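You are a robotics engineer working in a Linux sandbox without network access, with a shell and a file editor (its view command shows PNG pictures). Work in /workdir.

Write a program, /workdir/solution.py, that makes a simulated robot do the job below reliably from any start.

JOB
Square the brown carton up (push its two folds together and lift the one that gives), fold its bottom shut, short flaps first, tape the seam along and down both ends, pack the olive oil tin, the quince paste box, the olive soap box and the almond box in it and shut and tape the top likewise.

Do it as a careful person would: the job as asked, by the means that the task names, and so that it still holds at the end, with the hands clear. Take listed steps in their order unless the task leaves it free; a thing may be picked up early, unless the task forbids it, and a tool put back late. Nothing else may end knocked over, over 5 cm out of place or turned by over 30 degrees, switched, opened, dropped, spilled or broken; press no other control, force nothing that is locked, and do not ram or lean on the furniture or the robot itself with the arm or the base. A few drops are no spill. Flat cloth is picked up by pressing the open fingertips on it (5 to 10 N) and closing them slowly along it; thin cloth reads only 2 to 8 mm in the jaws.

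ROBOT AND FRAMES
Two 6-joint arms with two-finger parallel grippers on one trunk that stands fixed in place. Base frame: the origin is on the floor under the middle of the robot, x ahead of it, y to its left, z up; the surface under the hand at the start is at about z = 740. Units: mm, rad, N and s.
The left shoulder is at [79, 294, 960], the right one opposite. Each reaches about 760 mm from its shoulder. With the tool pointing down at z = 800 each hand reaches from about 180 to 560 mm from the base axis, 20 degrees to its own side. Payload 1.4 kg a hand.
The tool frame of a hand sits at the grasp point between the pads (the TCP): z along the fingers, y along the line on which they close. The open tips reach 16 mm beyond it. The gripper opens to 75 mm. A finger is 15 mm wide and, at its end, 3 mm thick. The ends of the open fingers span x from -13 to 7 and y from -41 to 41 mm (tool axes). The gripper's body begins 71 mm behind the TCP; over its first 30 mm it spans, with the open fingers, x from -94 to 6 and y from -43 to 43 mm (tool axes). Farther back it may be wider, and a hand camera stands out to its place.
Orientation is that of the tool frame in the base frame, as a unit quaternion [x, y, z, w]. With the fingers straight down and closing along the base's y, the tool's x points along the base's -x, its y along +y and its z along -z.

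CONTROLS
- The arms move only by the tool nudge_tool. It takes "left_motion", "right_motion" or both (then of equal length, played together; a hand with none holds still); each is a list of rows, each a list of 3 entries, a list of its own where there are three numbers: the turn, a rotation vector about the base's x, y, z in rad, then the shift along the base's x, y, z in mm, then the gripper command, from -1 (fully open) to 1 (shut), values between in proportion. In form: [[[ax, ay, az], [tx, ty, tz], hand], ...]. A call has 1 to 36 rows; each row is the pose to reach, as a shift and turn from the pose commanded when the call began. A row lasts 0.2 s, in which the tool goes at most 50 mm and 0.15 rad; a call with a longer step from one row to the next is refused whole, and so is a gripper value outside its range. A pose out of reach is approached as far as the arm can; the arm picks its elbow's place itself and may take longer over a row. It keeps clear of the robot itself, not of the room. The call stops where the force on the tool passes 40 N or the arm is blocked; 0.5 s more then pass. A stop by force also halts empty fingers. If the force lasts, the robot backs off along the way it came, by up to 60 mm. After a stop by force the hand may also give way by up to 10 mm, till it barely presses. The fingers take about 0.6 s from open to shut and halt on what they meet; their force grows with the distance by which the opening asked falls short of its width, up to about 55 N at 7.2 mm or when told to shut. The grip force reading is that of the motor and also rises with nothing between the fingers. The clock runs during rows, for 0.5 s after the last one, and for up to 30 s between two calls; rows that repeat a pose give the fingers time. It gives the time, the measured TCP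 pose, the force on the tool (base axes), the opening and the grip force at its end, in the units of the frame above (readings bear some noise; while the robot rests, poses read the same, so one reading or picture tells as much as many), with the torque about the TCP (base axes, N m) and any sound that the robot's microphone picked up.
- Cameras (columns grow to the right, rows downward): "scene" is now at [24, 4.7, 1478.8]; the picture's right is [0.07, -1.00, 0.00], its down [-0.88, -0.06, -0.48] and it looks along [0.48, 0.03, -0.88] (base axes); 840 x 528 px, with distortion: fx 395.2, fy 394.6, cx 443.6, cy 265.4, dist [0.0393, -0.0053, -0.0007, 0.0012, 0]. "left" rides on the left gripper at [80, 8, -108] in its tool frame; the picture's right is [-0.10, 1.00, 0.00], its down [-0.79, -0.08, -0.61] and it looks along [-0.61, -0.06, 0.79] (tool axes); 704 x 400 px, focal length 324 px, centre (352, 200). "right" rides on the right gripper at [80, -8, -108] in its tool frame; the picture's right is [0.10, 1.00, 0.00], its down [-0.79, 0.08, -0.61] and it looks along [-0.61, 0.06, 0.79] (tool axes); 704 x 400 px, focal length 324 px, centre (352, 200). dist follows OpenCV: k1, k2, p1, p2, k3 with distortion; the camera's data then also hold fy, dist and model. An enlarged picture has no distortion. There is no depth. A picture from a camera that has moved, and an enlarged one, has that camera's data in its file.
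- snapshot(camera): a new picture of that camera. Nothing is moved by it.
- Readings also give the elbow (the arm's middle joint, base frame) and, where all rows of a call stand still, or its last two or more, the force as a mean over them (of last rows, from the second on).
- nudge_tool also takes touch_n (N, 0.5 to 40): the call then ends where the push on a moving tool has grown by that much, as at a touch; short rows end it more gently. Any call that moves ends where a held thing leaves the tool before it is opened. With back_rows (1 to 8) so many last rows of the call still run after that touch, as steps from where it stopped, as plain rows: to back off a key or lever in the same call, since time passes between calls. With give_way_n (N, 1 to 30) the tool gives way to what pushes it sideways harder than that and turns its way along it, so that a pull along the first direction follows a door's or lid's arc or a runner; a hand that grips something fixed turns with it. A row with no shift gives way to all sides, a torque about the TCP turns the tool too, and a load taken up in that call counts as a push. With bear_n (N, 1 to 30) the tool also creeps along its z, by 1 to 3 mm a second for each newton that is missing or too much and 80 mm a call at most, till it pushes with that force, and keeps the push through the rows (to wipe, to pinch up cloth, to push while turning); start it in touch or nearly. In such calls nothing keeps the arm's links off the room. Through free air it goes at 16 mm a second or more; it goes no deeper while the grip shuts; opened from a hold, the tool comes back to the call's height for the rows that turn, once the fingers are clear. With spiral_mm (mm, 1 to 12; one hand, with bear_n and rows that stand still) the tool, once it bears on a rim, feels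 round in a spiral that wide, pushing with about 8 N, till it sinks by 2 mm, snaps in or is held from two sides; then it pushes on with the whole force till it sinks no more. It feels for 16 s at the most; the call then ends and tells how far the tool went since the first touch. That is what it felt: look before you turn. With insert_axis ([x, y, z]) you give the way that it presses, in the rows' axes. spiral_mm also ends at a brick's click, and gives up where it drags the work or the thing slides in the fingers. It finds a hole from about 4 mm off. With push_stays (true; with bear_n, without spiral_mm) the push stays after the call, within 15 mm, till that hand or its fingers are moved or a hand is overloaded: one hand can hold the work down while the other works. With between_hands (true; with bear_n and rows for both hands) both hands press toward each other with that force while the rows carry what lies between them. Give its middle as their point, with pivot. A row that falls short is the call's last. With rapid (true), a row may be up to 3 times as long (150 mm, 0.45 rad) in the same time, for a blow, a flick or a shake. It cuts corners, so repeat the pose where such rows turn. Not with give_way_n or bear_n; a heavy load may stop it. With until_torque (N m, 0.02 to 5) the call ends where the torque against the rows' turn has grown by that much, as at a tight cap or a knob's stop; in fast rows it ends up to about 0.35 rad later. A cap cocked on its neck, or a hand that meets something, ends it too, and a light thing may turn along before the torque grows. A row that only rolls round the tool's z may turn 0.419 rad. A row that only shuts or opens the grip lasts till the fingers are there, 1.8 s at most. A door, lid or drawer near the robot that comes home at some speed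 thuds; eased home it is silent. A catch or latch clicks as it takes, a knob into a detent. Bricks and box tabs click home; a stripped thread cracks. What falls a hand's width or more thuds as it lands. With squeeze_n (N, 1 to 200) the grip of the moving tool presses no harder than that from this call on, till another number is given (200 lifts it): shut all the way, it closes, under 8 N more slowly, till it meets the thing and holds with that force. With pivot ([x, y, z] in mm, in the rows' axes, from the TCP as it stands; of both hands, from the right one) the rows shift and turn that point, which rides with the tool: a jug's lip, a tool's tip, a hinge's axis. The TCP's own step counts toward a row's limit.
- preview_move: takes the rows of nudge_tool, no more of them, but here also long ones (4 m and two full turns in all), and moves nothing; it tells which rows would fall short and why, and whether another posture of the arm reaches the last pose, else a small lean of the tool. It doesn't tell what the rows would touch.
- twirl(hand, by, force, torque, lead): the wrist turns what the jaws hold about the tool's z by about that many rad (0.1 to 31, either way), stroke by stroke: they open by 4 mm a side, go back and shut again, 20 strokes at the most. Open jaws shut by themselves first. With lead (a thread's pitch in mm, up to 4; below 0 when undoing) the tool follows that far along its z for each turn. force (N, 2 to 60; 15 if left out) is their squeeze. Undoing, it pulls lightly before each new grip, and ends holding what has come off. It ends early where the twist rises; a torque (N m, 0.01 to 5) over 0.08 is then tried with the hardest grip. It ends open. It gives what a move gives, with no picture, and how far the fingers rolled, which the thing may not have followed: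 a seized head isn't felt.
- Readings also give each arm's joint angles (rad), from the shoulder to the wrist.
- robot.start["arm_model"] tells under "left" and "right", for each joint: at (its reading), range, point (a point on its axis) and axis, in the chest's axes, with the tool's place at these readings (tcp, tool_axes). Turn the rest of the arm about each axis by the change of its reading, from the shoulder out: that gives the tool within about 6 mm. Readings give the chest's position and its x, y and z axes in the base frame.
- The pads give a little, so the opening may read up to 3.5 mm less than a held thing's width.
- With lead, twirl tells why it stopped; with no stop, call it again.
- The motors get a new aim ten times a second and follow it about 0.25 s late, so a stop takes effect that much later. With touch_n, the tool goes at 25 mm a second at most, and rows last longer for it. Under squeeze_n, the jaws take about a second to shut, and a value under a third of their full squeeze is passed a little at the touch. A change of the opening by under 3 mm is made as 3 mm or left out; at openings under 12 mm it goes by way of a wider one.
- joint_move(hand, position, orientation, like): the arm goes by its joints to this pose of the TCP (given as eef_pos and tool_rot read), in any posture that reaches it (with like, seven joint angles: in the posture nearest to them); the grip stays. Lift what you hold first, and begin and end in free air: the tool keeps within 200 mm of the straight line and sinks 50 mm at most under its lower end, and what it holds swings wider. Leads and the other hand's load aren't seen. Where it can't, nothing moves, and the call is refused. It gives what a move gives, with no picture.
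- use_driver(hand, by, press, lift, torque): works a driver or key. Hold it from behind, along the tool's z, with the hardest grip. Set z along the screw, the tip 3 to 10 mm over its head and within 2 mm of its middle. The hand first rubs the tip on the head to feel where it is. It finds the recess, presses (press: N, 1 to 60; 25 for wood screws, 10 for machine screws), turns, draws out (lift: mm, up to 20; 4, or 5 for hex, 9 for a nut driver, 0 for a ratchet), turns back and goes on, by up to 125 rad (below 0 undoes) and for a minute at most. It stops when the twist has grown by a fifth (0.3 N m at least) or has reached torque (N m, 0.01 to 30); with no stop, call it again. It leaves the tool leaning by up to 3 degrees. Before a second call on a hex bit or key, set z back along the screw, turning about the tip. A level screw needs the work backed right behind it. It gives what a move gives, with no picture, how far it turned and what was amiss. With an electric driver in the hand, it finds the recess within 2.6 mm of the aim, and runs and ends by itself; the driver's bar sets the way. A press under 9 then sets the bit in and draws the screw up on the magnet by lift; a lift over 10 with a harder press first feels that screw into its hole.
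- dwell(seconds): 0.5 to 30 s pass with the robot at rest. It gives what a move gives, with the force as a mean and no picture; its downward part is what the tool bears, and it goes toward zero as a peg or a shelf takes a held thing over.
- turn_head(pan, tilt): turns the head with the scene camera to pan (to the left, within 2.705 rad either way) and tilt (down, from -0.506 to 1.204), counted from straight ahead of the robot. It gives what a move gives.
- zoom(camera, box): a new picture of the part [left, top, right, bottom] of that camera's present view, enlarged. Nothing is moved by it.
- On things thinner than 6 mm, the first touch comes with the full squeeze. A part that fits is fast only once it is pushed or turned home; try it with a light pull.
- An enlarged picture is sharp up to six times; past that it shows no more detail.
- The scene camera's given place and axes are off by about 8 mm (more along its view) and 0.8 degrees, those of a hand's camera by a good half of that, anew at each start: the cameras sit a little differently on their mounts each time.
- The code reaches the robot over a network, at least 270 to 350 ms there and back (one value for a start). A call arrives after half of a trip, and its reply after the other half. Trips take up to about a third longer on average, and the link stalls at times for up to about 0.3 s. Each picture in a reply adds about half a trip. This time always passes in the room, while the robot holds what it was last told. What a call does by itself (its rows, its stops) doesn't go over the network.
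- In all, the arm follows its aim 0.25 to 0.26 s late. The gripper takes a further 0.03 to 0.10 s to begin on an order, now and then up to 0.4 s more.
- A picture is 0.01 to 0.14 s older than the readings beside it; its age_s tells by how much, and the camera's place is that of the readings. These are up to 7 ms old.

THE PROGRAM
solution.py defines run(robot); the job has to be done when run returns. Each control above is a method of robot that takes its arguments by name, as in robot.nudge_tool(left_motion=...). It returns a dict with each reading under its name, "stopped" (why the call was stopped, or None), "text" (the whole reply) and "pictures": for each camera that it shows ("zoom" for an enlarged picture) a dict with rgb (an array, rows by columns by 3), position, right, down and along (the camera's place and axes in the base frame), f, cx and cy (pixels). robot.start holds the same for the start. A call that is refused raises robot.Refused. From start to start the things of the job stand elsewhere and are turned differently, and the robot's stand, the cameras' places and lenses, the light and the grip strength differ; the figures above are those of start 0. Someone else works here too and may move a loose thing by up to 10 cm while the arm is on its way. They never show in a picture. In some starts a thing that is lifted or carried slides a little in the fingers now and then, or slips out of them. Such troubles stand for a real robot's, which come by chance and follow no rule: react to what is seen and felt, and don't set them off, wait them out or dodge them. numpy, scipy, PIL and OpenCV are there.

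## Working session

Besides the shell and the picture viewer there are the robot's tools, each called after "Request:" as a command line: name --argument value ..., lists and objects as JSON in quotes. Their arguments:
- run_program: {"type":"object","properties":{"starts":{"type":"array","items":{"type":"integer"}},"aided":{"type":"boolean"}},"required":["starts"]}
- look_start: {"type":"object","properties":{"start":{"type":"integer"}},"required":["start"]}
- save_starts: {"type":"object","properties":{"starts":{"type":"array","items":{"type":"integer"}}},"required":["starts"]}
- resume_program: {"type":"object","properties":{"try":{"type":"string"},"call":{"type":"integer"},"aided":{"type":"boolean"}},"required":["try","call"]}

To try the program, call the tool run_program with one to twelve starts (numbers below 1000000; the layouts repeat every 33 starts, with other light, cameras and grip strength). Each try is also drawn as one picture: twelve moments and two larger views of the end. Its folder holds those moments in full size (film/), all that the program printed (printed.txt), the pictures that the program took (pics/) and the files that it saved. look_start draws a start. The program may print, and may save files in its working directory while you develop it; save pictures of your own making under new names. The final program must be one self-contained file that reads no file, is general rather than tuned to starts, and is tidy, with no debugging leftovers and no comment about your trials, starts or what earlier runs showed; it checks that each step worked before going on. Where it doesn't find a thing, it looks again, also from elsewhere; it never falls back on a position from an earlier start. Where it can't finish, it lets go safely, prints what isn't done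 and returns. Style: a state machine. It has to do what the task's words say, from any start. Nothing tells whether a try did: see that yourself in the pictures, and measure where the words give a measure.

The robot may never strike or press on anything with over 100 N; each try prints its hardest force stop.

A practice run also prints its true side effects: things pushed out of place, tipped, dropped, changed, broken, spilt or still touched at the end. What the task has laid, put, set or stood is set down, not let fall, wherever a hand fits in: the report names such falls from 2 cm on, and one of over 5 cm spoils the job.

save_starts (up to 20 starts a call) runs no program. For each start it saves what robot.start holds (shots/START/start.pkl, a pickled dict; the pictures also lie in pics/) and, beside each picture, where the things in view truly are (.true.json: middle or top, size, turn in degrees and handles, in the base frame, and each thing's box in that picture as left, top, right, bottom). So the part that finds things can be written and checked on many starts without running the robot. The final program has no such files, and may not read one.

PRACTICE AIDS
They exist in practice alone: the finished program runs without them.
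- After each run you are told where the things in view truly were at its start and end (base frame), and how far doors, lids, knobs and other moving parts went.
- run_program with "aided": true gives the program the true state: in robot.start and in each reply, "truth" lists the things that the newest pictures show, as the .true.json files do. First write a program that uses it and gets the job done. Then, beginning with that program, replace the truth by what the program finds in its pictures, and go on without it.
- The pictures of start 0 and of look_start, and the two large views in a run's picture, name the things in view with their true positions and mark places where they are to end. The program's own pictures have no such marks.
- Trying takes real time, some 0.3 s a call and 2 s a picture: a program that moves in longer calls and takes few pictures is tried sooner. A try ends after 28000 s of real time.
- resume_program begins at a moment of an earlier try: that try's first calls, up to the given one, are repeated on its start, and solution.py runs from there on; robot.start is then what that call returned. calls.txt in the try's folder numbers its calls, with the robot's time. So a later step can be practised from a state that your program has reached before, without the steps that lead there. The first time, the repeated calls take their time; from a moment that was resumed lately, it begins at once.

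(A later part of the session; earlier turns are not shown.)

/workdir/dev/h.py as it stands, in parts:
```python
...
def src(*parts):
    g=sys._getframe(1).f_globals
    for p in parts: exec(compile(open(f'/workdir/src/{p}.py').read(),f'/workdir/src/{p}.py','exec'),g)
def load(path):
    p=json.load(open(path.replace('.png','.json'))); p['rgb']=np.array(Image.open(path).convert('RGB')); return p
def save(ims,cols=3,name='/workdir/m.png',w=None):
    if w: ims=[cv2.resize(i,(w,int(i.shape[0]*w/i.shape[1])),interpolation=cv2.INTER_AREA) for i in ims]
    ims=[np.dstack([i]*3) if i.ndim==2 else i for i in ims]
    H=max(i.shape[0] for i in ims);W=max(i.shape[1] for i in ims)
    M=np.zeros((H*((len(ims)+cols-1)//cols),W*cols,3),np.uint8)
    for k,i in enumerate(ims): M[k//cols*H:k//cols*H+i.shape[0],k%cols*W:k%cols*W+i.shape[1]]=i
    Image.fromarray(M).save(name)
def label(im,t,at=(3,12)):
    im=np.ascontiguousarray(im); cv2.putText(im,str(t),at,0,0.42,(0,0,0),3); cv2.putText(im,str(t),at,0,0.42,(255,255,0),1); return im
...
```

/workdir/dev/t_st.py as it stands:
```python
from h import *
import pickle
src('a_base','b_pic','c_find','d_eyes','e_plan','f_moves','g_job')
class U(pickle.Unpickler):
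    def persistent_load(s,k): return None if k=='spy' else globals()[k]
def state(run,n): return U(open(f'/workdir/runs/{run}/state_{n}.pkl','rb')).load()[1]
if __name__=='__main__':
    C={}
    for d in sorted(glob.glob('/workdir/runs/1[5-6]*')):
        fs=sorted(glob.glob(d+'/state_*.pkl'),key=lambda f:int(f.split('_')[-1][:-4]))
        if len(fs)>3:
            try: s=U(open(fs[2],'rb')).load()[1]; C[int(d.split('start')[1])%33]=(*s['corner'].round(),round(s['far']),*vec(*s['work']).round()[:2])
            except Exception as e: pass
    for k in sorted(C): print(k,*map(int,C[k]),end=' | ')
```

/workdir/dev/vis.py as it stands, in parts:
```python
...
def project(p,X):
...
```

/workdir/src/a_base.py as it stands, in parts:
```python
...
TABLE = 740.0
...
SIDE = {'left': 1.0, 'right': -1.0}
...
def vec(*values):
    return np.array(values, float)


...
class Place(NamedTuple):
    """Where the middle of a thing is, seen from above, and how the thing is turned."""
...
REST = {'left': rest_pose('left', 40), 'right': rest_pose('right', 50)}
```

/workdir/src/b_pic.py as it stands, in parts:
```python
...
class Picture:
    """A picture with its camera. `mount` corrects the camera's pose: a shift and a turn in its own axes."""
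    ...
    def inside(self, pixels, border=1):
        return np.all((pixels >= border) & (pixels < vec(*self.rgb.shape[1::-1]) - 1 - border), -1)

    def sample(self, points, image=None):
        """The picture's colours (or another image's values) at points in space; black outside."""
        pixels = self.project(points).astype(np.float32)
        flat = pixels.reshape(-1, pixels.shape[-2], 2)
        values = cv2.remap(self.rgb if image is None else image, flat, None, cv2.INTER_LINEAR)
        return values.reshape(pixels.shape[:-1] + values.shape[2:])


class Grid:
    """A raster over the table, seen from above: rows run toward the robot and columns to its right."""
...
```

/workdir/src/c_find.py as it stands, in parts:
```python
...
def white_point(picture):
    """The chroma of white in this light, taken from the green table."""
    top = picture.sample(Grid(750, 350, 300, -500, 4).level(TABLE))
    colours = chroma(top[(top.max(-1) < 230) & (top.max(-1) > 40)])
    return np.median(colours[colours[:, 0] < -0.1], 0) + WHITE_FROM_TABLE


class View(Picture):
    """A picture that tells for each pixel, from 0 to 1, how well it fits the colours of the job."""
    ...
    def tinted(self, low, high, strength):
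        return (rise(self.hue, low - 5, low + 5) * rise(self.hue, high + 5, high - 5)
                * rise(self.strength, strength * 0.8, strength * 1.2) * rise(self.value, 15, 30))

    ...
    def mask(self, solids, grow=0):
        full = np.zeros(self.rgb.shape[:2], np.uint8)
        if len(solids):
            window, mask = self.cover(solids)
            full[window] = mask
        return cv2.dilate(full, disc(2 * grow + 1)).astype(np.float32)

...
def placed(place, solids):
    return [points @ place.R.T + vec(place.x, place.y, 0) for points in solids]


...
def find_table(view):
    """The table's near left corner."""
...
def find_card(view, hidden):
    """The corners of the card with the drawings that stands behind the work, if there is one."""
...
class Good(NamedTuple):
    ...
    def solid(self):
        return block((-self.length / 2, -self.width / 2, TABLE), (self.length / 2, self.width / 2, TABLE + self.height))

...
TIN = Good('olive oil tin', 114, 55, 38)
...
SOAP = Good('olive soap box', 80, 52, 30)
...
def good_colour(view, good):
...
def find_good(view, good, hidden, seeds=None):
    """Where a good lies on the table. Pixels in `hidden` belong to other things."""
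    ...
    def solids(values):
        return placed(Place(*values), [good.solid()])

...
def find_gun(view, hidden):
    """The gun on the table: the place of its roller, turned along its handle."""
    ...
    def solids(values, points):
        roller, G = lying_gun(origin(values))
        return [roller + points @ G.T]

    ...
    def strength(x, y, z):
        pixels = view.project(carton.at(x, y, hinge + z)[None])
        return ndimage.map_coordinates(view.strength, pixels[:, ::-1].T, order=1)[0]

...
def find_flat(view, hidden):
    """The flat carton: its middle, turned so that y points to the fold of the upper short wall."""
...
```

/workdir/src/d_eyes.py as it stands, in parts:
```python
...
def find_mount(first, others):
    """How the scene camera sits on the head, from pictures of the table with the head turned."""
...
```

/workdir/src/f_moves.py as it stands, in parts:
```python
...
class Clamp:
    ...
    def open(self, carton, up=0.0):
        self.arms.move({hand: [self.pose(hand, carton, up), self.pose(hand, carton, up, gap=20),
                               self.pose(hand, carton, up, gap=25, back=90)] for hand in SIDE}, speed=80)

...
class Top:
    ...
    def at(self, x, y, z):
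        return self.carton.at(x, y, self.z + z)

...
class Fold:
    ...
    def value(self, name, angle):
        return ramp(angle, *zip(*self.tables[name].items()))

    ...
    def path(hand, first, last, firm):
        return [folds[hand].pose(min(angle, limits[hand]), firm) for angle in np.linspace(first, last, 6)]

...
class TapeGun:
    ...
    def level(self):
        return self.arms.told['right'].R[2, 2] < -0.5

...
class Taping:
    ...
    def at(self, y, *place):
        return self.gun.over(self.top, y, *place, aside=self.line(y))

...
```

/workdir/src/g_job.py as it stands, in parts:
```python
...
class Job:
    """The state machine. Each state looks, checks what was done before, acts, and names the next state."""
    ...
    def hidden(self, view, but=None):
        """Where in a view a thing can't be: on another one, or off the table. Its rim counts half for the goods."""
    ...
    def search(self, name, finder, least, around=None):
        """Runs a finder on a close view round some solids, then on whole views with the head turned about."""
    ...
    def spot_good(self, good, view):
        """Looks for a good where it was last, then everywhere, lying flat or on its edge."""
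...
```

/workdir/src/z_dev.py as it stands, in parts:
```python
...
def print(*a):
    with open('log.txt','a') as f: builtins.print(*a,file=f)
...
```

View /workdir/m.png

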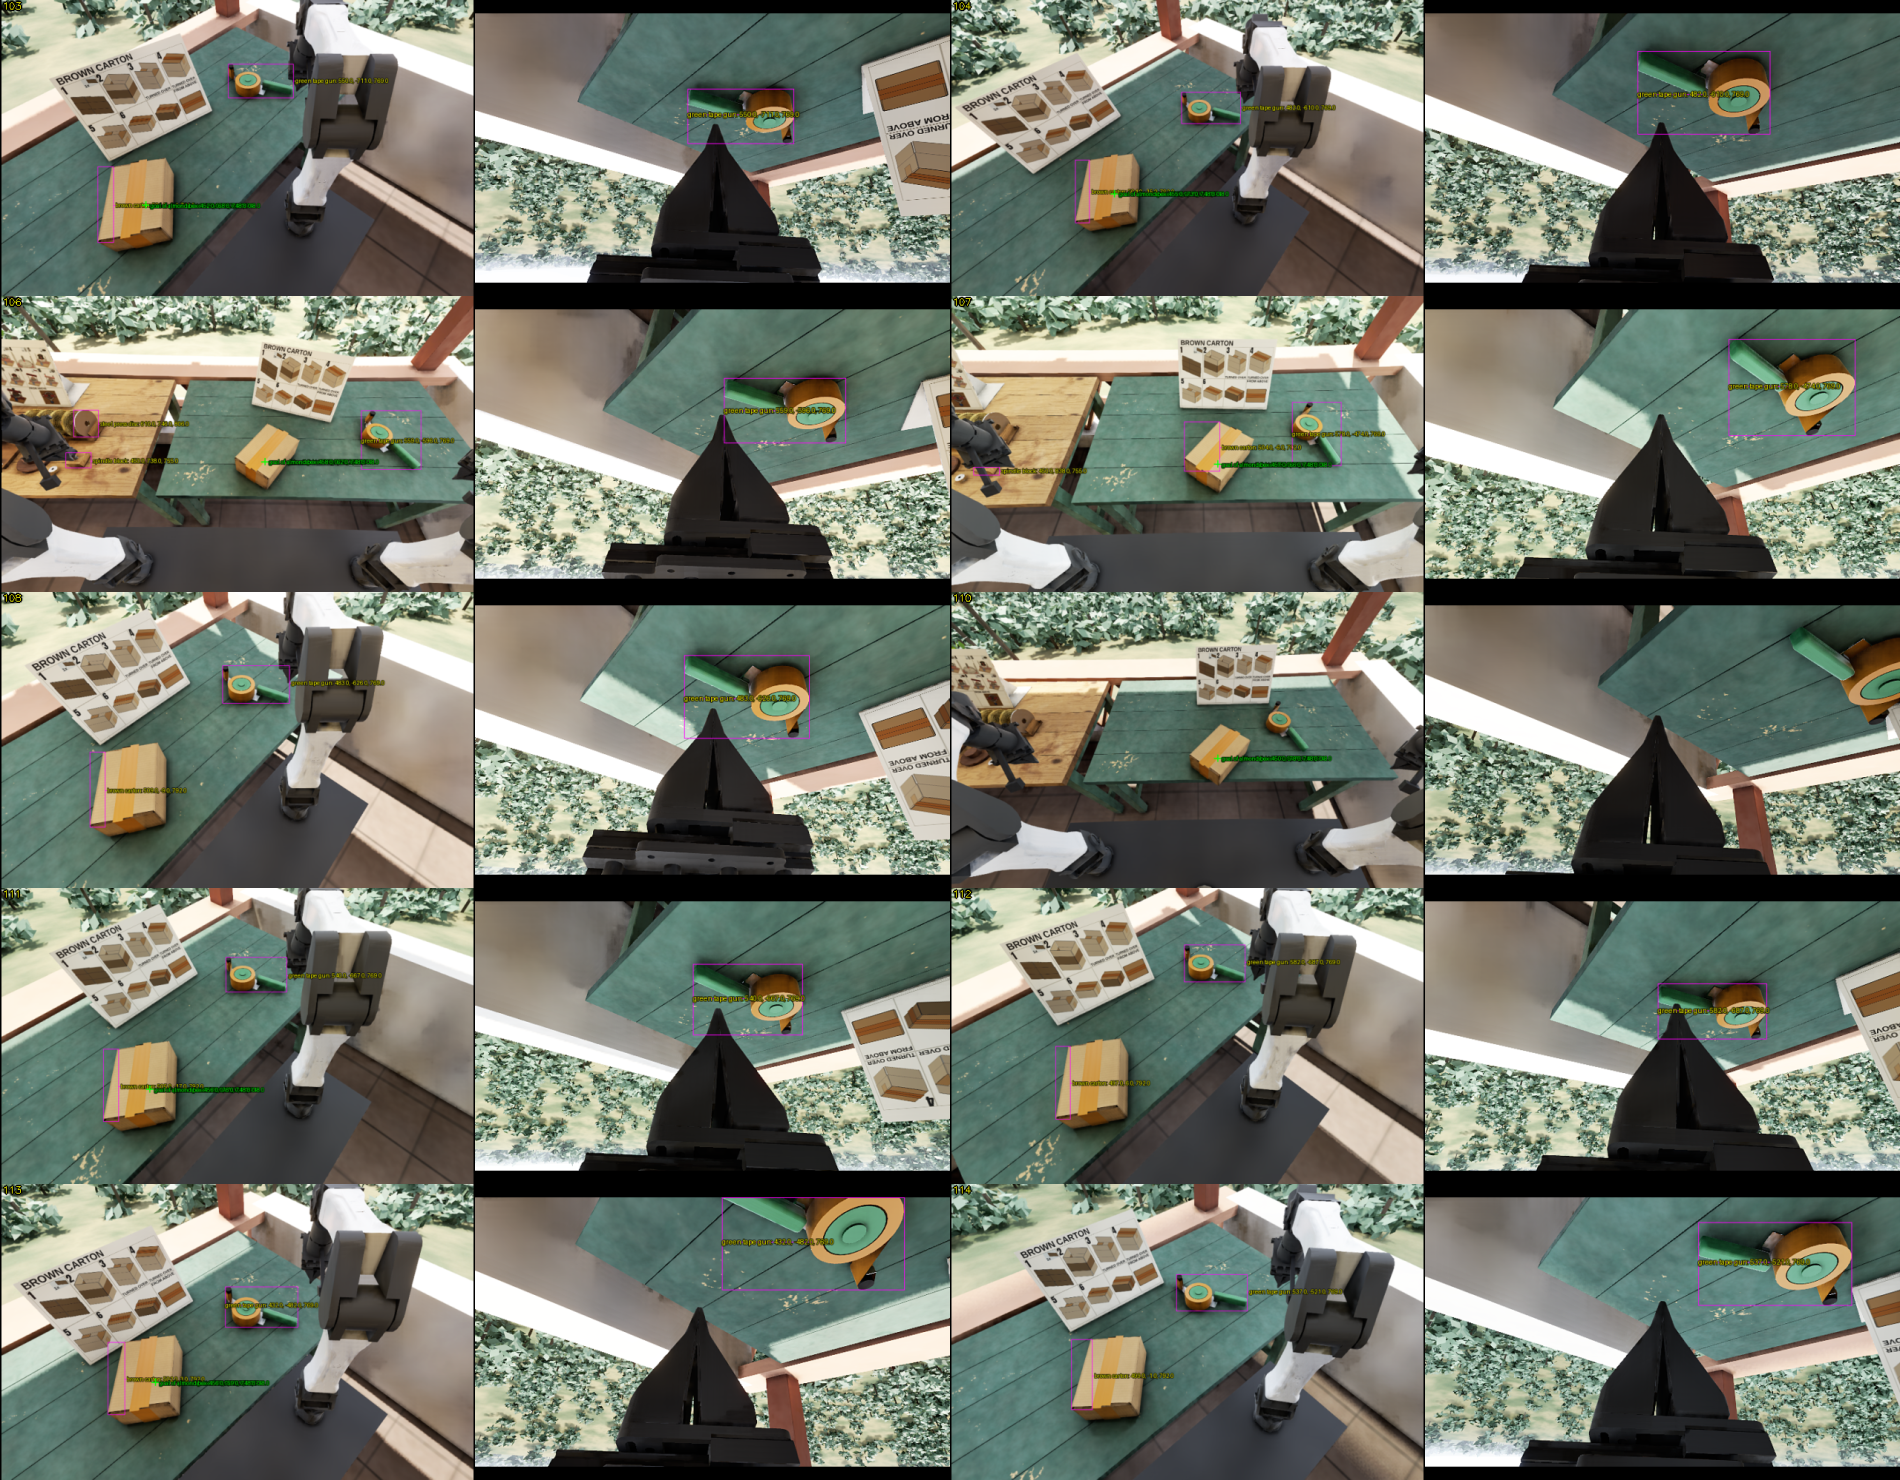

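```bash
cd /workdir; python3 - <<'E'
import sys; sys.path.insert(0,'/workdir/dev')
from h import *
L=lambda r,f:label(np.array(Image.open(f'/workdir/runs/169_start{r}/pics/{f}.png').convert('RGB')),f'{r} {f}')
save([L(102,'030_scene'),L(102,'047_scene'),L(102,'048_zoom'),L(105,'012_scene'),L(105,'016_scene'),L(105,'020_scene')],3,w=640)
E
cp m.png m1.png; python3 - <<'E'
import sys; sys.path.insert(0,'/workdir/dev')
from h import *
src('a_base','b_pic','c_find')
ims=[]
for d in sorted(glob.glob('/workdir/runs/169*')):
    if d[-3:] in('102','105'): continue
    Fs=sorted(glob.glob(d+'/pics/*_zoom.png'),key=lambda f:int(os.path.basename(f).split('_')[0])); got=[]
    C=Place(440,-72,52); prev=None
    # check_tape pictures: carton zooms followed by a gun zoom, in which the tape test passes
    for f in Fs:
        p=load(f); v=View(p,np.zeros(6),vec(0.0,0.0))
        if not v.inside(v.project(C.at(0,0,850)[None]),100).all(): continue
        h,w=v.rgb.shape[:2]; o=v.tinted(275,355,0.75)[h//5:4*h//5,w//3:2*w//3].mean()
        got.append((int(os.path.basename(f).split('_')[0]),o,f))
    half=int(open(d+'/calls.txt').readlines()[-1].split()[0])*0.58
    b=[g for g in got if g[0]<half and g[1]>0.08]
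    for g in (b[:1]+got[-1:]): ims.append(label(cv2.resize(load(g[2])['rgb'],(380,239),interpolation=cv2.INTER_AREA),f'{d[-3:]} {g[0]}'))
save(ims,5,'/workdir/m2.png')
E
```

```text
(no output)
```

View /workdir/m1.png

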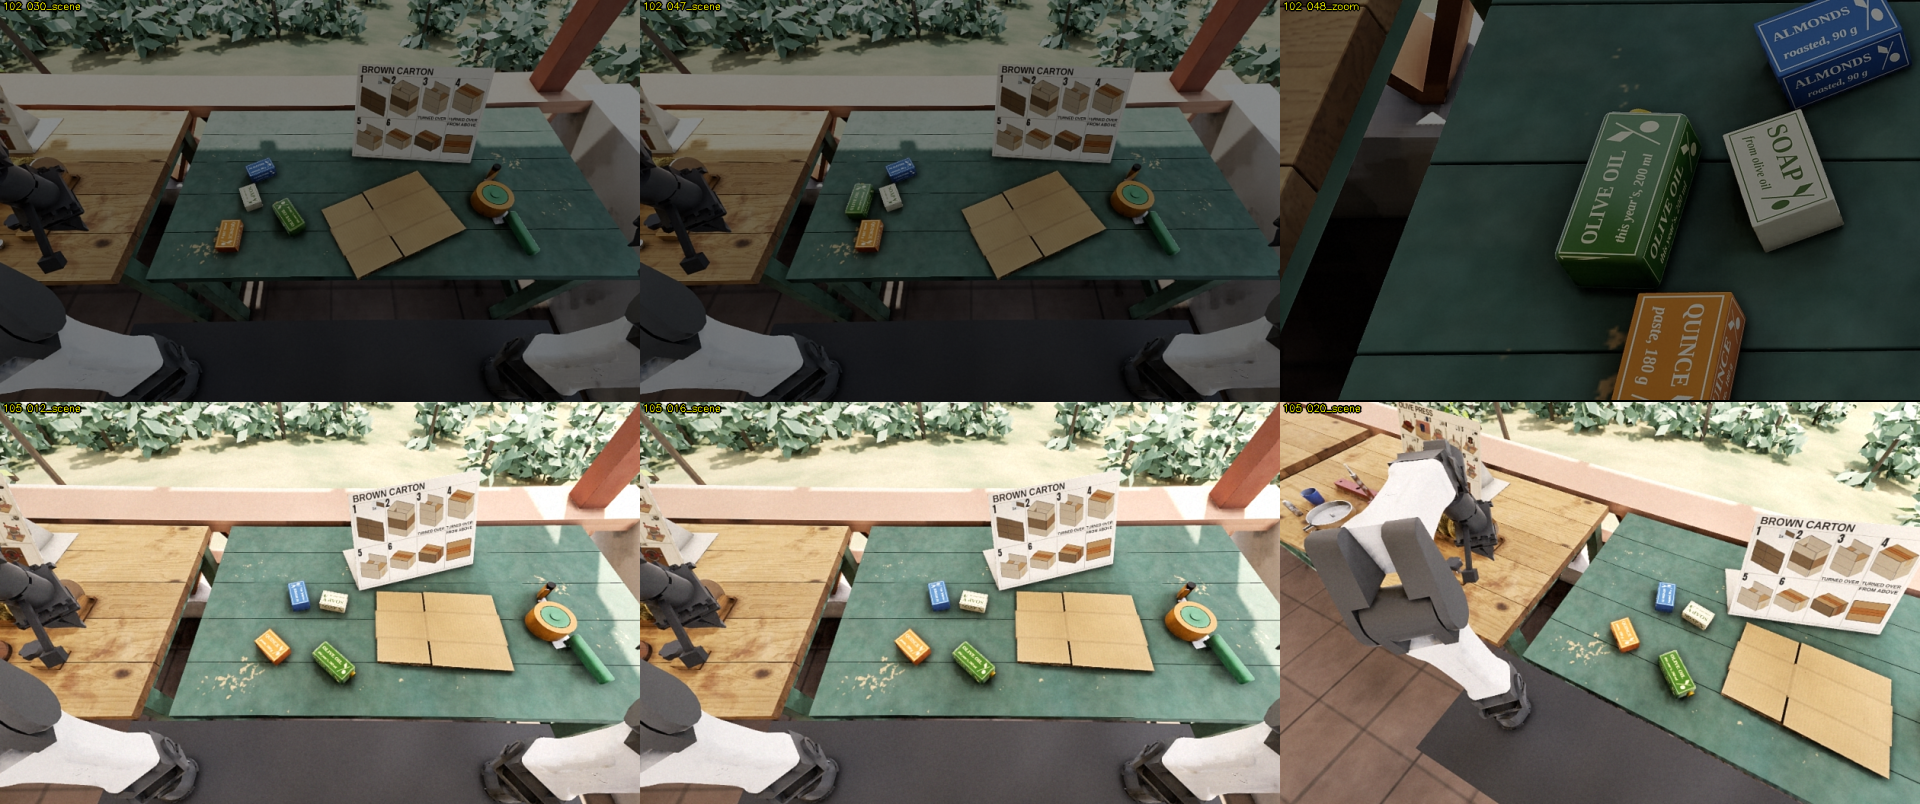

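View /workdir/m2.png

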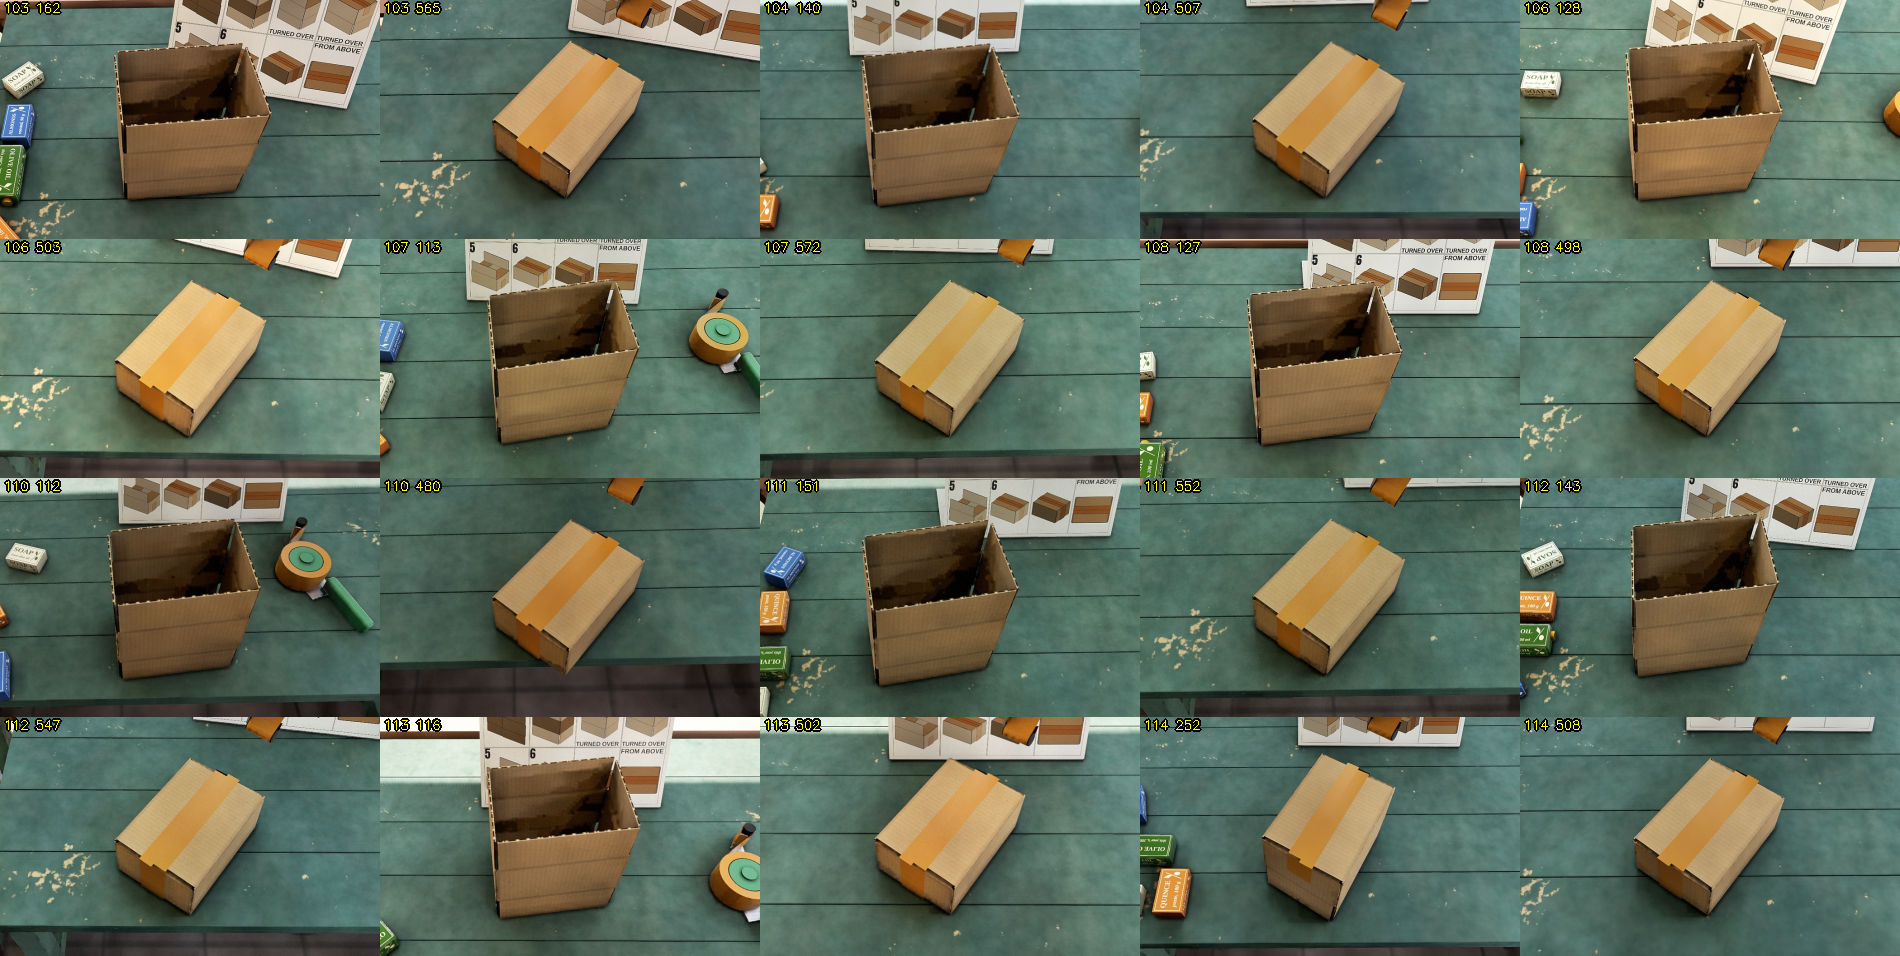

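```bash
cd /workdir/dev; cat > t_rep.py <<'E'
from t_st import *
def pics(run): return sorted(glob.glob(f'/workdir/runs/{run}/pics/*_scene.png'),key=lambda f:int(os.path.basename(f).split('_')[0]))[1:]
def setup(run):
    F=pics(run); *others,first=[Picture(load(f)) for f in F[:4]]
    class R: start={h+k:v for h in SIDE for k,v in (('_eef_pos',REST[h].p),('_tool_rot',[0,1,0,0]),('_grip_width',0))}
    j=Job(R); j.eyes.mount=find_mount(first,others); j.eyes.white=white_point(first)
    V=lambda f:View(load(f if '/' in f else f'/workdir/runs/{run}/pics/{f}.png'),j.eyes.mount,j.eyes.white)
    v=V(F[4]); j.corner=find_table(v); j.carton=find_flat(v,j.hidden(v,'carton'))[1]; j.card=find_card(v,v.mask(j.solids('card'))); j.gun_place=find_gun(v,j.hidden(v,'gun'))[1]
    return j,V
if __name__=='__main__':
    ims=[]
    for run,fs,g,true in (('169_start102',('047_scene','048_zoom'),TIN,Place(549,377,-3)),('169_start105',('016_scene','020_scene'),SOAP,Place(544,19,77))):
        j,V=setup(run); print(j.corner,j.eyes.white*100,j.carton,j.card[0].round().tolist())
        for f in fs:
            v=V(f); hid=j.hidden(v,g); m=v.mask(placed(true,[g.solid()]))>0
            print(f,j.spot_good(g,v),find_good(v,g,hid,[true.xy]),'hid',hid[m].mean(),'own',good_colour(v,g)[m].mean(),'table',v.table[m].mean())
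            print('  hue',np.percentile(v.hue[m],(10,30,50,70,90)),'str',np.percentile(v.strength[m]*100,(10,30,50,70,90)),'val',np.percentile(v.value[m],(10,30,50,70,90)))
            t=v.sample(Grid(750,350,300,-500,4).level(TABLE),np.dstack([v.hue,v.strength*100,v.value]).astype(np.float32)); print('  table',np.median(t,(0,1)))
            ims+=[v.rgb,(np.dstack([good_colour(v,g),v.table*.5,hid])*255).astype(np.uint8)]
    save(ims,4,w=480)
E
python3 t_rep.py
```

```text
[292. 528.] [-1.4 -2.6] Place(x=np.float64(480.875), y=np.float64(-161.75), yaw=np.float64(25.0)) [[757.0, -37.0, 731.0], [965.0, -55.0, 983.0], [717.0, -495.0, 731.0], [925.0, -514.0, 983.0]]
047_scene (0.2733429121893192, Place(x=np.float64(537.875), y=np.float64(372.0), yaw=np.float64(0.0))) (0.2709768243168498, Place(x=np.float64(537.75), y=np.float64(372.0), yaw=np.float64(180.0))) hid 0.0 own 0.281516 table 0.08016097
  hue [217.2 226.6 231.7 236.7 241.8] str [19.9 26.4 35.9 52.2 70.9] val [18. 54. 75. 87. 96.]
  table [196.3  30.2  56. ]
048_zoom (0.2742545647955346, Place(x=np.float64(539.375), y=np.float64(373.25), yaw=np.float64(-2.25))) (0.2741586319818449, Place(x=np.float64(539.0), y=np.float64(373.25), yaw=np.float64(177.75))) hid 0.0 own 0.2962518 table 0.10631953
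  hue [213.2 221.4 229.9 235.3 245.1] str [17.6 30.9 37.  59.1 93.4] val [19. 45. 67. 79. 99.]
  table [0. 0. 0.]
Traceback (most recent call last):
  File "/workdir/dev/t_rep.py", line 13, in <module>
    j,V=setup(run); print(j.corner,j.eyes.white*100,j.carton,j.card[0].round().tolist())
                                                             ~~~~~~^^^
IndexError: list index out of range
```

View /workdir/m.png

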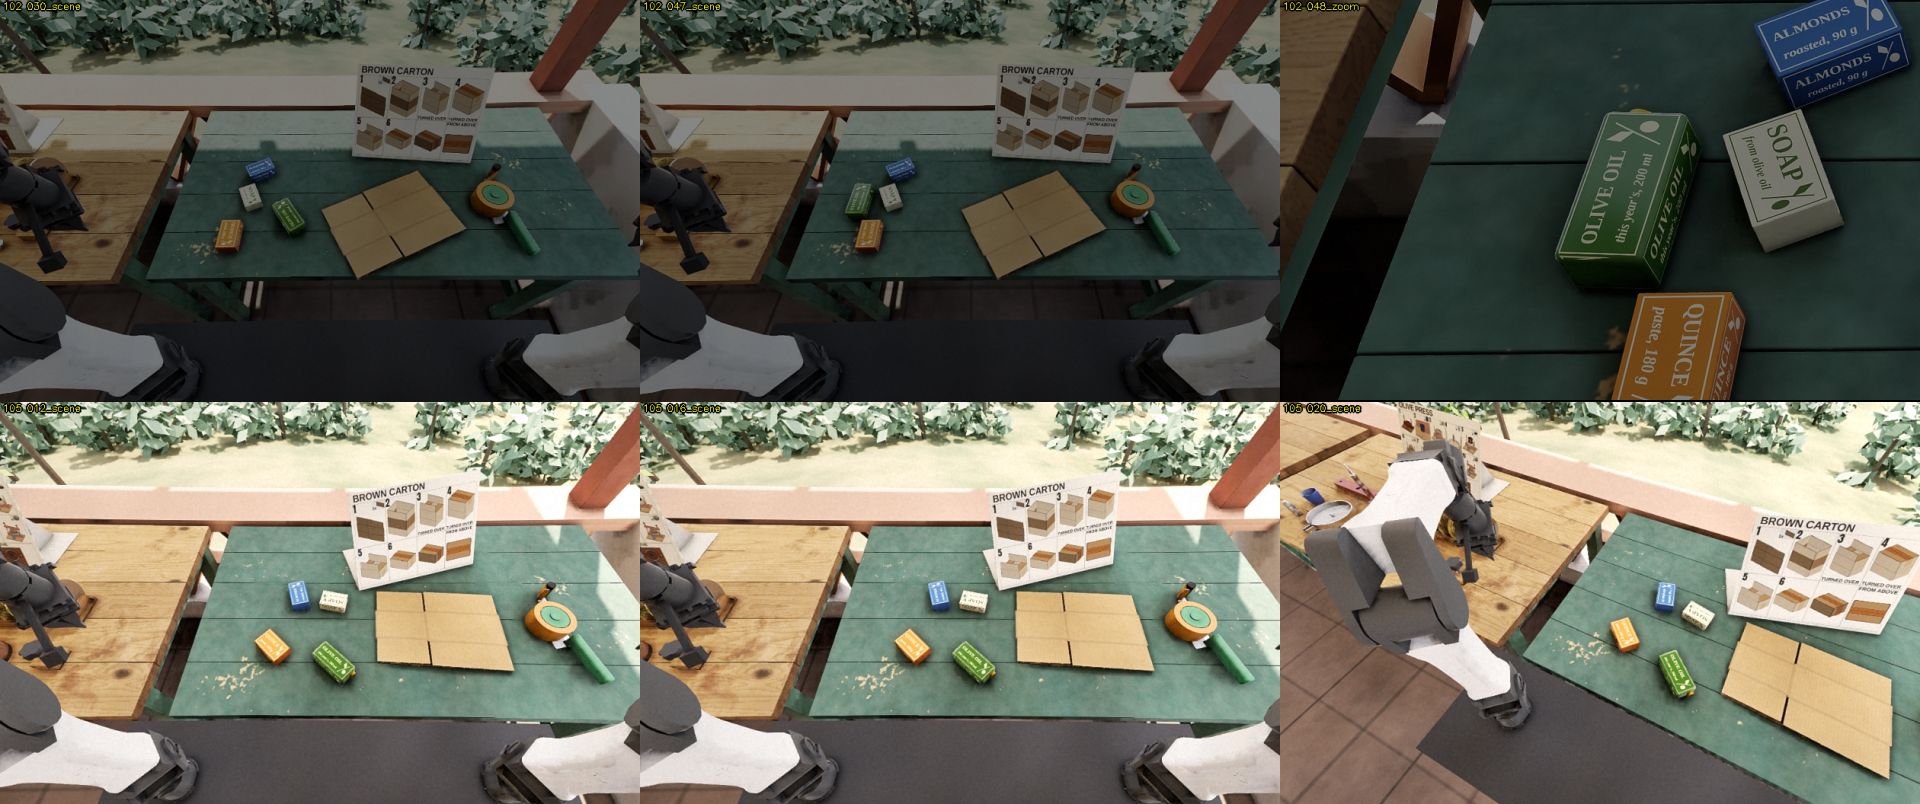

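```bash
cd /workdir; ls; cmp solution.py /tmp/sol_169.py && echo same; wc -l solution.py src/*
```

```text
__pycache__
cm
dev
dv
ft
lg
m.png
m1.png
m2.png
mk
mk.sh
montage.py
pics
pm
runs
sh
shots
solution.py
src
src_bak16
src_bak17
src_bak18
src_bak19
src_bak20
src_bak21
start0
tl
zc
zs
same
  2436 solution.py
   356 src/a_base.py
    60 src/b_pic.py
   375 src/c_find.py
    90 src/d_eyes.py
   164 src/e_plan.py
   874 src/f_moves.py
   517 src/g_job.py
    11 src/x_cal.py
   106 src/z_dev.py
  4989 total
```

```bash
cd /workdir; ls -d runs/*169* runs/*169*/* 2>/dev/null | head -40; for d in $(ls -d runs/*169*/ runs/*169*/*/ 2>/dev/null | grep 114); do echo "== $d"; ls $d; cat $d/printed.txt | head -80; ls $d/pics | grep png | tr '\n' ' '; done; grep -n "def .*tape\|def .*strip\|def .*seam" solution.py
```

```text
runs/169_start102
runs/169_start102/calls.txt
runs/169_start102/film
runs/169_start102/film.png
runs/169_start102/pics
runs/169_start102/printed.txt
runs/169_start102/solution.py
runs/169_start103
runs/169_start103/calls.txt
runs/169_start103/film
runs/169_start103/film.png
runs/169_start103/pics
runs/169_start103/printed.txt
runs/169_start103/solution.py
runs/169_start104
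runs/169_start104/calls.txt
runs/169_start104/film
runs/169_start104/film.png
runs/169_start104/pics
runs/169_start104/printed.txt
runs/169_start104/solution.py
runs/169_start105
runs/169_start105/calls.txt
runs/169_start105/film
runs/169_start105/film.png
runs/169_start105/pics
runs/169_start105/printed.txt
runs/169_start105/solution.py
runs/169_start106
runs/169_start106/calls.txt
runs/169_start106/film
runs/169_start106/film.png
runs/169_start106/pics
runs/169_start106/printed.txt
runs/169_start106/solution.py
runs/169_start107
runs/169_start107/calls.txt
runs/169_start107/film
runs/169_start107/film.png
runs/169_start107/pics
== runs/169_start114/
calls.txt
film
film.png
pics
printed.txt
solution.py
Done.
000_left.png 000_right.png 000_scene.png 004_scene.png 006_scene.png 008_scene.png 010_scene.png 012_scene.png 013_scene.png 014_scene.png 015_scene.png 016_scene.png 017_zoom.png 020_zoom.png 033_scene.png 034_zoom.png 037_zoom.png 050_scene.png 051_zoom.png 054_zoom.png 067_scene.png 068_zoom.png 071_zoom.png 084_scene.png 085_zoom.png 087_zoom.png 097_zoom.png 100_zoom.png 117_zoom.png 119_zoom.png 131_zoom.png 134_zoom.png 140_zoom.png 142_zoom.png 156_zoom.png 159_zoom.png 182_zoom.png 183_zoom.png 186_zoom.png 198_zoom.png 200_scene.png 201_zoom.png 203_zoom.png 213_scene.png 214_zoom.png 216_zoom.png 218_zoom.png 252_zoom.png 262_scene.png 263_zoom.png 265_scene.png 266_zoom.png 268_zoom.png 278_zoom.png 280_zoom.png 287_zoom.png 288_zoom.png 291_zoom.png 302_zoom.png 303_zoom.png 305_zoom.png 314_zoom.png 315_scene.png 316_zoom.png 318_zoom.png 333_zoom.png 334_scene.png 335_zoom.png 337_zoom.png 352_zoom.png 353_scene.png 354_zoom.png 356_zoom.png 374_zoom.png 375_scene.png 376_zoom.png 378_zoom.png 394_zoom.png 395_zoom.png 397_zoom.png 406_zoom.png 408_zoom.png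 422_zoom.png 424_zoom.png 446_zoom.png 447_zoom.png 449_zoom.png 459_zoom.png 461_scene.png 462_zoom.png 464_zoom.png 473_scene.png 474_zoom.png 476_zoom.png 478_zoom.png 508_zoom.png 517_scene.png 518_zoom.png == runs/169_start114/film/
00_0s.png
01_33s.png
02_78s.png
03_156s.png
04_254s.png
05_429s.png
06_514s.png
07_651s.png
08_768s.png
09_964s.png
10_1056s.png
11_1170s.png
== runs/169_start114/pics/
000_left.json
000_left.png
000_right.json
000_right.png
000_scene.json
000_scene.png
004_scene.json
004_scene.png
006_scene.json
006_scene.png
008_scene.json
008_scene.png
010_scene.json
010_scene.png
012_scene.json
012_scene.png
013_scene.json
013_scene.png
014_scene.json
014_scene.png
015_scene.json
015_scene.png
016_scene.json
016_scene.png
017_zoom.json
017_zoom.png
020_zoom.json
020_zoom.png
033_scene.json
033_scene.png
034_zoom.json
034_zoom.png
037_zoom.json
037_zoom.png
050_scene.json
050_scene.png
051_zoom.json
051_zoom.png
054_zoom.json
054_zoom.png
067_scene.json
067_scene.png
068_zoom.json
068_zoom.png
071_zoom.json
071_zoom.png
084_scene.json
084_scene.png
085_zoom.json
085_zoom.png
087_zoom.json
087_zoom.png
097_zoom.json
097_zoom.png
100_zoom.json
100_zoom.png
117_zoom.json
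117_zoom.png
119_zoom.json
119_zoom.png
131_zoom.json
131_zoom.png
134_zoom.json
134_zoom.png
140_zoom.json
140_zoom.png
142_zoom.json
142_zoom.png
156_zoom.json
156_zoom.png
159_zoom.json
159_zoom.png
182_zoom.json
182_zoom.png
183_zoom.json
183_zoom.png
186_zoom.json
186_zoom.png
198_zoom.json
198_zoom.png
200_scene.json
200_scene.png
201_zoom.json
201_zoom.png
203_zoom.json
203_zoom.png
213_scene.json
213_scene.png
214_zoom.json
214_zoom.png
216_zoom.json
216_zoom.png
218_zoom.json
218_zoom.png
252_zoom.json
252_zoom.png
262_scene.json
262_scene.png
263_zoom.json
263_zoom.png
265_scene.json
265_scene.png
266_zoom.json
266_zoom.png
268_zoom.json
268_zoom.png
278_zoom.json
278_zoom.png
280_zoom.json
280_zoom.png
287_zoom.json
287_zoom.png
288_zoom.json
288_zoom.png
291_zoom.json
291_zoom.png
302_zoom.json
302_zoom.png
303_zoom.json
303_zoom.png
305_zoom.json
305_zoom.png
314_zoom.json
314_zoom.png
315_scene.json
315_scene.png
316_zoom.json
316_zoom.png
318_zoom.json
318_zoom.png
333_zoom.json
333_zoom.png
334_scene.json
334_scene.png
335_zoom.json
335_zoom.png
337_zoom.json
337_zoom.png
352_zoom.json
352_zoom.png
353_scene.json
353_scene.png
354_zoom.json
354_zoom.png
356_zoom.json
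356_zoom.png
374_zoom.json
374_zoom.png
375_scene.json
375_scene.png
376_zoom.json
376_zoom.png
378_zoom.json
378_zoom.png
394_zoom.json
394_zoom.png
395_zoom.json
395_zoom.png
397_zoom.json
397_zoom.png
406_zoom.json
406_zoom.png
408_zoom.json
408_zoom.png
422_zoom.json
422_zoom.png
424_zoom.json
424_zoom.png
446_zoom.json
446_zoom.png
447_zoom.json
447_zoom.png
449_zoom.json
449_zoom.png
459_zoom.json
459_zoom.png
461_scene.json
461_scene.png
462_zoom.json
462_zoom.png
464_zoom.json
464_zoom.png
473_scene.json
473_scene.png
474_zoom.json
474_zoom.png
476_zoom.json
476_zoom.png
478_zoom.json
478_zoom.png
508_zoom.json
508_zoom.png
517_scene.json
517_scene.png
518_zoom.json
518_zoom.png
770:def tape_holds(view, carton, hinge):
1468:    def beside_seam(self, z=3.0, down=13.0, x=40, y=10, brace=0.0):
1871:    def along_seam(self):
2337:    def tape(self):
2352:    def check_tape(self):cat: runs/169_start114/film//printed.txt: No such file or directory
ls: cannot access 'runs/169_start114/film//pics': No such file or directory
cat: runs/169_start114/pics//printed.txt: No such file or directory
ls: cannot access 'runs/169_start114/pics//pics': No such file or directory
```

```bash
cd /workdir; sed -n 765,800p solution.py; sed -n 2330,2385p solution.py; for s in 103 104 106 107 108 110 111 112 113 114; do echo "== $s: $(cat runs/169_start$s/printed.txt | tr '\n' '|')"; done; sed -n 215,266p runs/169_start114/calls.txt | cut -c1-150
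```

```text
    least = 0.72 * brightness([HALF_WIDE - 1], range(-80, 81, 20), (50, 60))
    return [90 * int(brightness((15, 30, 45), vec(60, 75, 90) * side, [0]) > least) for side in SIDE.values()]


def tape_holds(view, carton, hinge):
    """Whether the tape, which is of a stronger colour than the card, lies along the seam and well down the left end."""
    def strength(x, y, z):
        pixels = view.project(carton.at(x, y, hinge + z)[None])
        return ndimage.map_coordinates(view.strength, pixels[:, ::-1].T, order=1)[0]

    def excess(y, z):
        return min(strength(x, y, z) for x in (-6, 6)) - min(strength(x, y, z) for x in (-55, 55))

    return (all(excess(y, 4) > 0.07 for y in range(-104, 105, 13))
            and all(excess(HALF_LONG, z) > 0.18 for z in (-16, -24, -32)))


def find_flat(view, hidden):
    """The flat carton: its middle, turned so that y points to the fold of the upper short wall."""
    brown = view.warm * (1 - hidden) * (1 - rise(view.strength, 0.42, 0.55))
    starts = [(*seed, yaw) for seed in peaks(view, brown, TABLE, 300, 3) for yaw in range(0, 180, 10)]
    if not starts:
        return 0, None
    grade, place, _ = fit_carton(view, hidden, lambda: [FLAT], starts)
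    place = min((place, place.shifted(0, 0, 180)), key=lambda p: view.share(view.value, placed(p, SLITS)))
    return grade, place._replace(yaw=wrap(place.yaw))


# ---------------------------------------------------------------------------------------------- cameras

GRAIN = Grid(950, 180, 500, -700, 2)
HEAD_TILT = 0.96


def matches(first, second):
            self.see_gun()
            if self.gun.awkward(self.gun_place):
                self.slide_gun(HANDY)
            elif self.reach_gun(self.gun.over_handle(self.gun_place)):
                self.gun.take(self.gun_place)
        return 'take_gun'

    def tape(self):
        self.rest()
        if not self.gun.held() or (roller := self.see_roller()) is None:
            return 'lay_gun'
        self.gun.correct(roller)
        eye = self.eyes.last.eye
        top = self.see_long_flaps()
        if not self.carton.near(self.end.taping, 45, 13):
            return 'lay_gun'
        if not self.approach({'left': top.astride(100, 0, gap=OPEN)}, self.body()):
            return 'tape'
        self.strips += 1
        self.whole = Taping(self.gun, top, eye, self.strips - 1).run()
        return 'check_tape'

    def check_tape(self):
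        self.see_long_flaps()
        holds = self.flaps == TAPED and tape_holds(self.eyes.last, self.carton, self.end.hinge)
        self.sealed = holds and (self.whole or self.strips >= 4)
        return 'lay_gun' if self.sealed else 'tape'

    def lay_gun(self):
        """While the gun is still needed it only has to be out of the way. In the end it goes back to its place."""
        self.put_gun_back()
        self.rest()
        self.see_gun()
        if not self.sealed:
            return 'take_gun'
        goal, mm, degrees = (self.gun_home, 32, 20) if self.end is TOP else (self.gun.berth(self.gun_home), 70, 55)
        if self.gun_place.shifted(*GUN_CENTRE).near(goal.shifted(*GUN_CENTRE), mm + self.attempt, degrees + self.attempt):
            return 'done' if self.end is TOP else 'turn_over'
        self.slide_gun(goal)
        return 'lay_gun'

    def turn_over(self):
        if self.on_its_side(standing(BOTTOM.hinge, TAPED)):
            return 'turn_upright'
        clamp = Clamp(self.arms, -50, 860, 12)
        if self.brought(TUMBLING, 30, 12) and self.approach(clamp.hover(self.carton), self.body()):
            clamp.tumble(self.carton, TUMBLING.shifted(7, 0), LYING.shifted(45, 0))
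            self.carton, self.shape = LYING, ON_SIDE
        return 'turn_over'

    def turn_upright(self):
        upright_shape = standing(TOP.hinge, FLAPS_UP)
        if self.on_its_side(upright_shape):
            if self.brought(LYING, 30, 10):
                self.stood_up(90, PACKING.shifted(8, 0), upright_shape)
            return 'turn_upright'
== 103: Done.|
== 104: Done.|
== 106: Done.|
== 107: turn_over: the carton is not between the hands|turn_over: the carton is not between the hands|Done.|
== 108: take_gun: stopped in row 1 (right hand): the force on the tool passed its limit at 40 N (the readings are from after the stop); the commanded pose is now the measured one|Done.|
== 110: Done.|
== 111: tape: stopped in row 7 (right hand): the held thing left the tool; the commanded pose is now the measured one|Done.|
== 112: Done.|
== 113: Done.|
== 114: Done.|
215 532.0 s nudge_tool
216 534.7 s nudge_tool
217 536.2 s nudge_tool
218 538.1 s nudge_tool
219 540.0 s nudge_tool
220 545.9 s nudge_tool
221 547.8 s turn_head
222 548.1 s snapshot
223 548.7 s zoom
224 551.0 s turn_head
225 551.3 s snapshot
226 551.9 s zoom
227 558.1 s nudge_tool
228 558.5 s zoom
229 560.8 s nudge_tool
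230 563.3 s nudge_tool
231 566.1 s nudge_tool
232 568.4 s nudge_tool
233 570.5 s nudge_tool
234 572.2 s nudge_tool
235 575.1 s nudge_tool
236 581.0 s nudge_tool
237 581.4 s zoom
238 587.5 s nudge_tool
239 588.0 s zoom
240 590.4 s nudge_tool
241 592.9 s nudge_tool
242 596.0 s nudge_tool
243 600.9 s nudge_tool
244 603.9 s nudge_tool
245 609.8 s nudge_tool
246 610.2 s zoom
247 610.9 s zoom
248 617.0 s nudge_tool
249 617.4 s zoom
250 620.6 s nudge_tool
251 624.9 s nudge_tool
252 629.0 s nudge_tool
253 634.3 s nudge_tool
254 639.6 s nudge_tool
255 642.5 s nudge_tool
256 644.5 s nudge_tool
257 647.4 s nudge_tool
258 650.9 s nudge_tool
259 651.3 s zoom
260 652.0 s zoom
261 658.2 s nudge_tool
262 658.6 s zoom
263 661.0 s nudge_tool
264 663.0 s nudge_tool
265 665.1 s nudge_tool
266 666.4 s nudge_tool
```

```bash
cd /workdir; python3 - <<'E'
import glob,os,re
from PIL import Image, ImageDraw
S=[103,104,106,107,108,110,111,112,113,114]
rows=[]
for s in S:
    fs=sorted(glob.glob(f'runs/169_start{s}/pics/*_*.png'))
    fs=[f for f in fs if re.search(r'\d+_(zoom|scene)\.png',f)]
    n=[int(os.path.basename(f).split('_')[0]) for f in fs]
    gaps=[i for i in range(1,len(n)) if n[i]-n[i-1]>=27]
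    print(s,[(n[i-1],n[i]) for i in gaps])
    i=gaps[0]
    rows.append((s,fs[i:i+3]))
W,H=480,330
M=Image.new('RGB',(W*4,H*5))
for k,(s,fs) in enumerate(rows):
    z=[f for f in fs if 'zoom' in f][:2]
    for j,f in enumerate(z):
        im=Image.open(f).convert('RGB'); im.thumbnail((W,H))
        ImageDraw.Draw(im).text((4,4),f'{s} {os.path.basename(f)}',fill=(255,0,0))
        M.paste(im,((k%2*2+j)*W,k//2*H))
M.save('m.png')
E
```

```text
103 [(249, 281), (534, 565)]
104 [(224, 258), (476, 507)]
106 [(209, 242), (472, 503)]
107 [(199, 233), (470, 501), (506, 536), (541, 572)]
108 [(216, 249), (467, 498)]
110 [(195, 228), (449, 480)]
111 [(240, 273), (522, 552)]
112 [(232, 264), (516, 547)]
113 [(205, 240), (471, 502)]
114 [(218, 252), (478, 508)]
```

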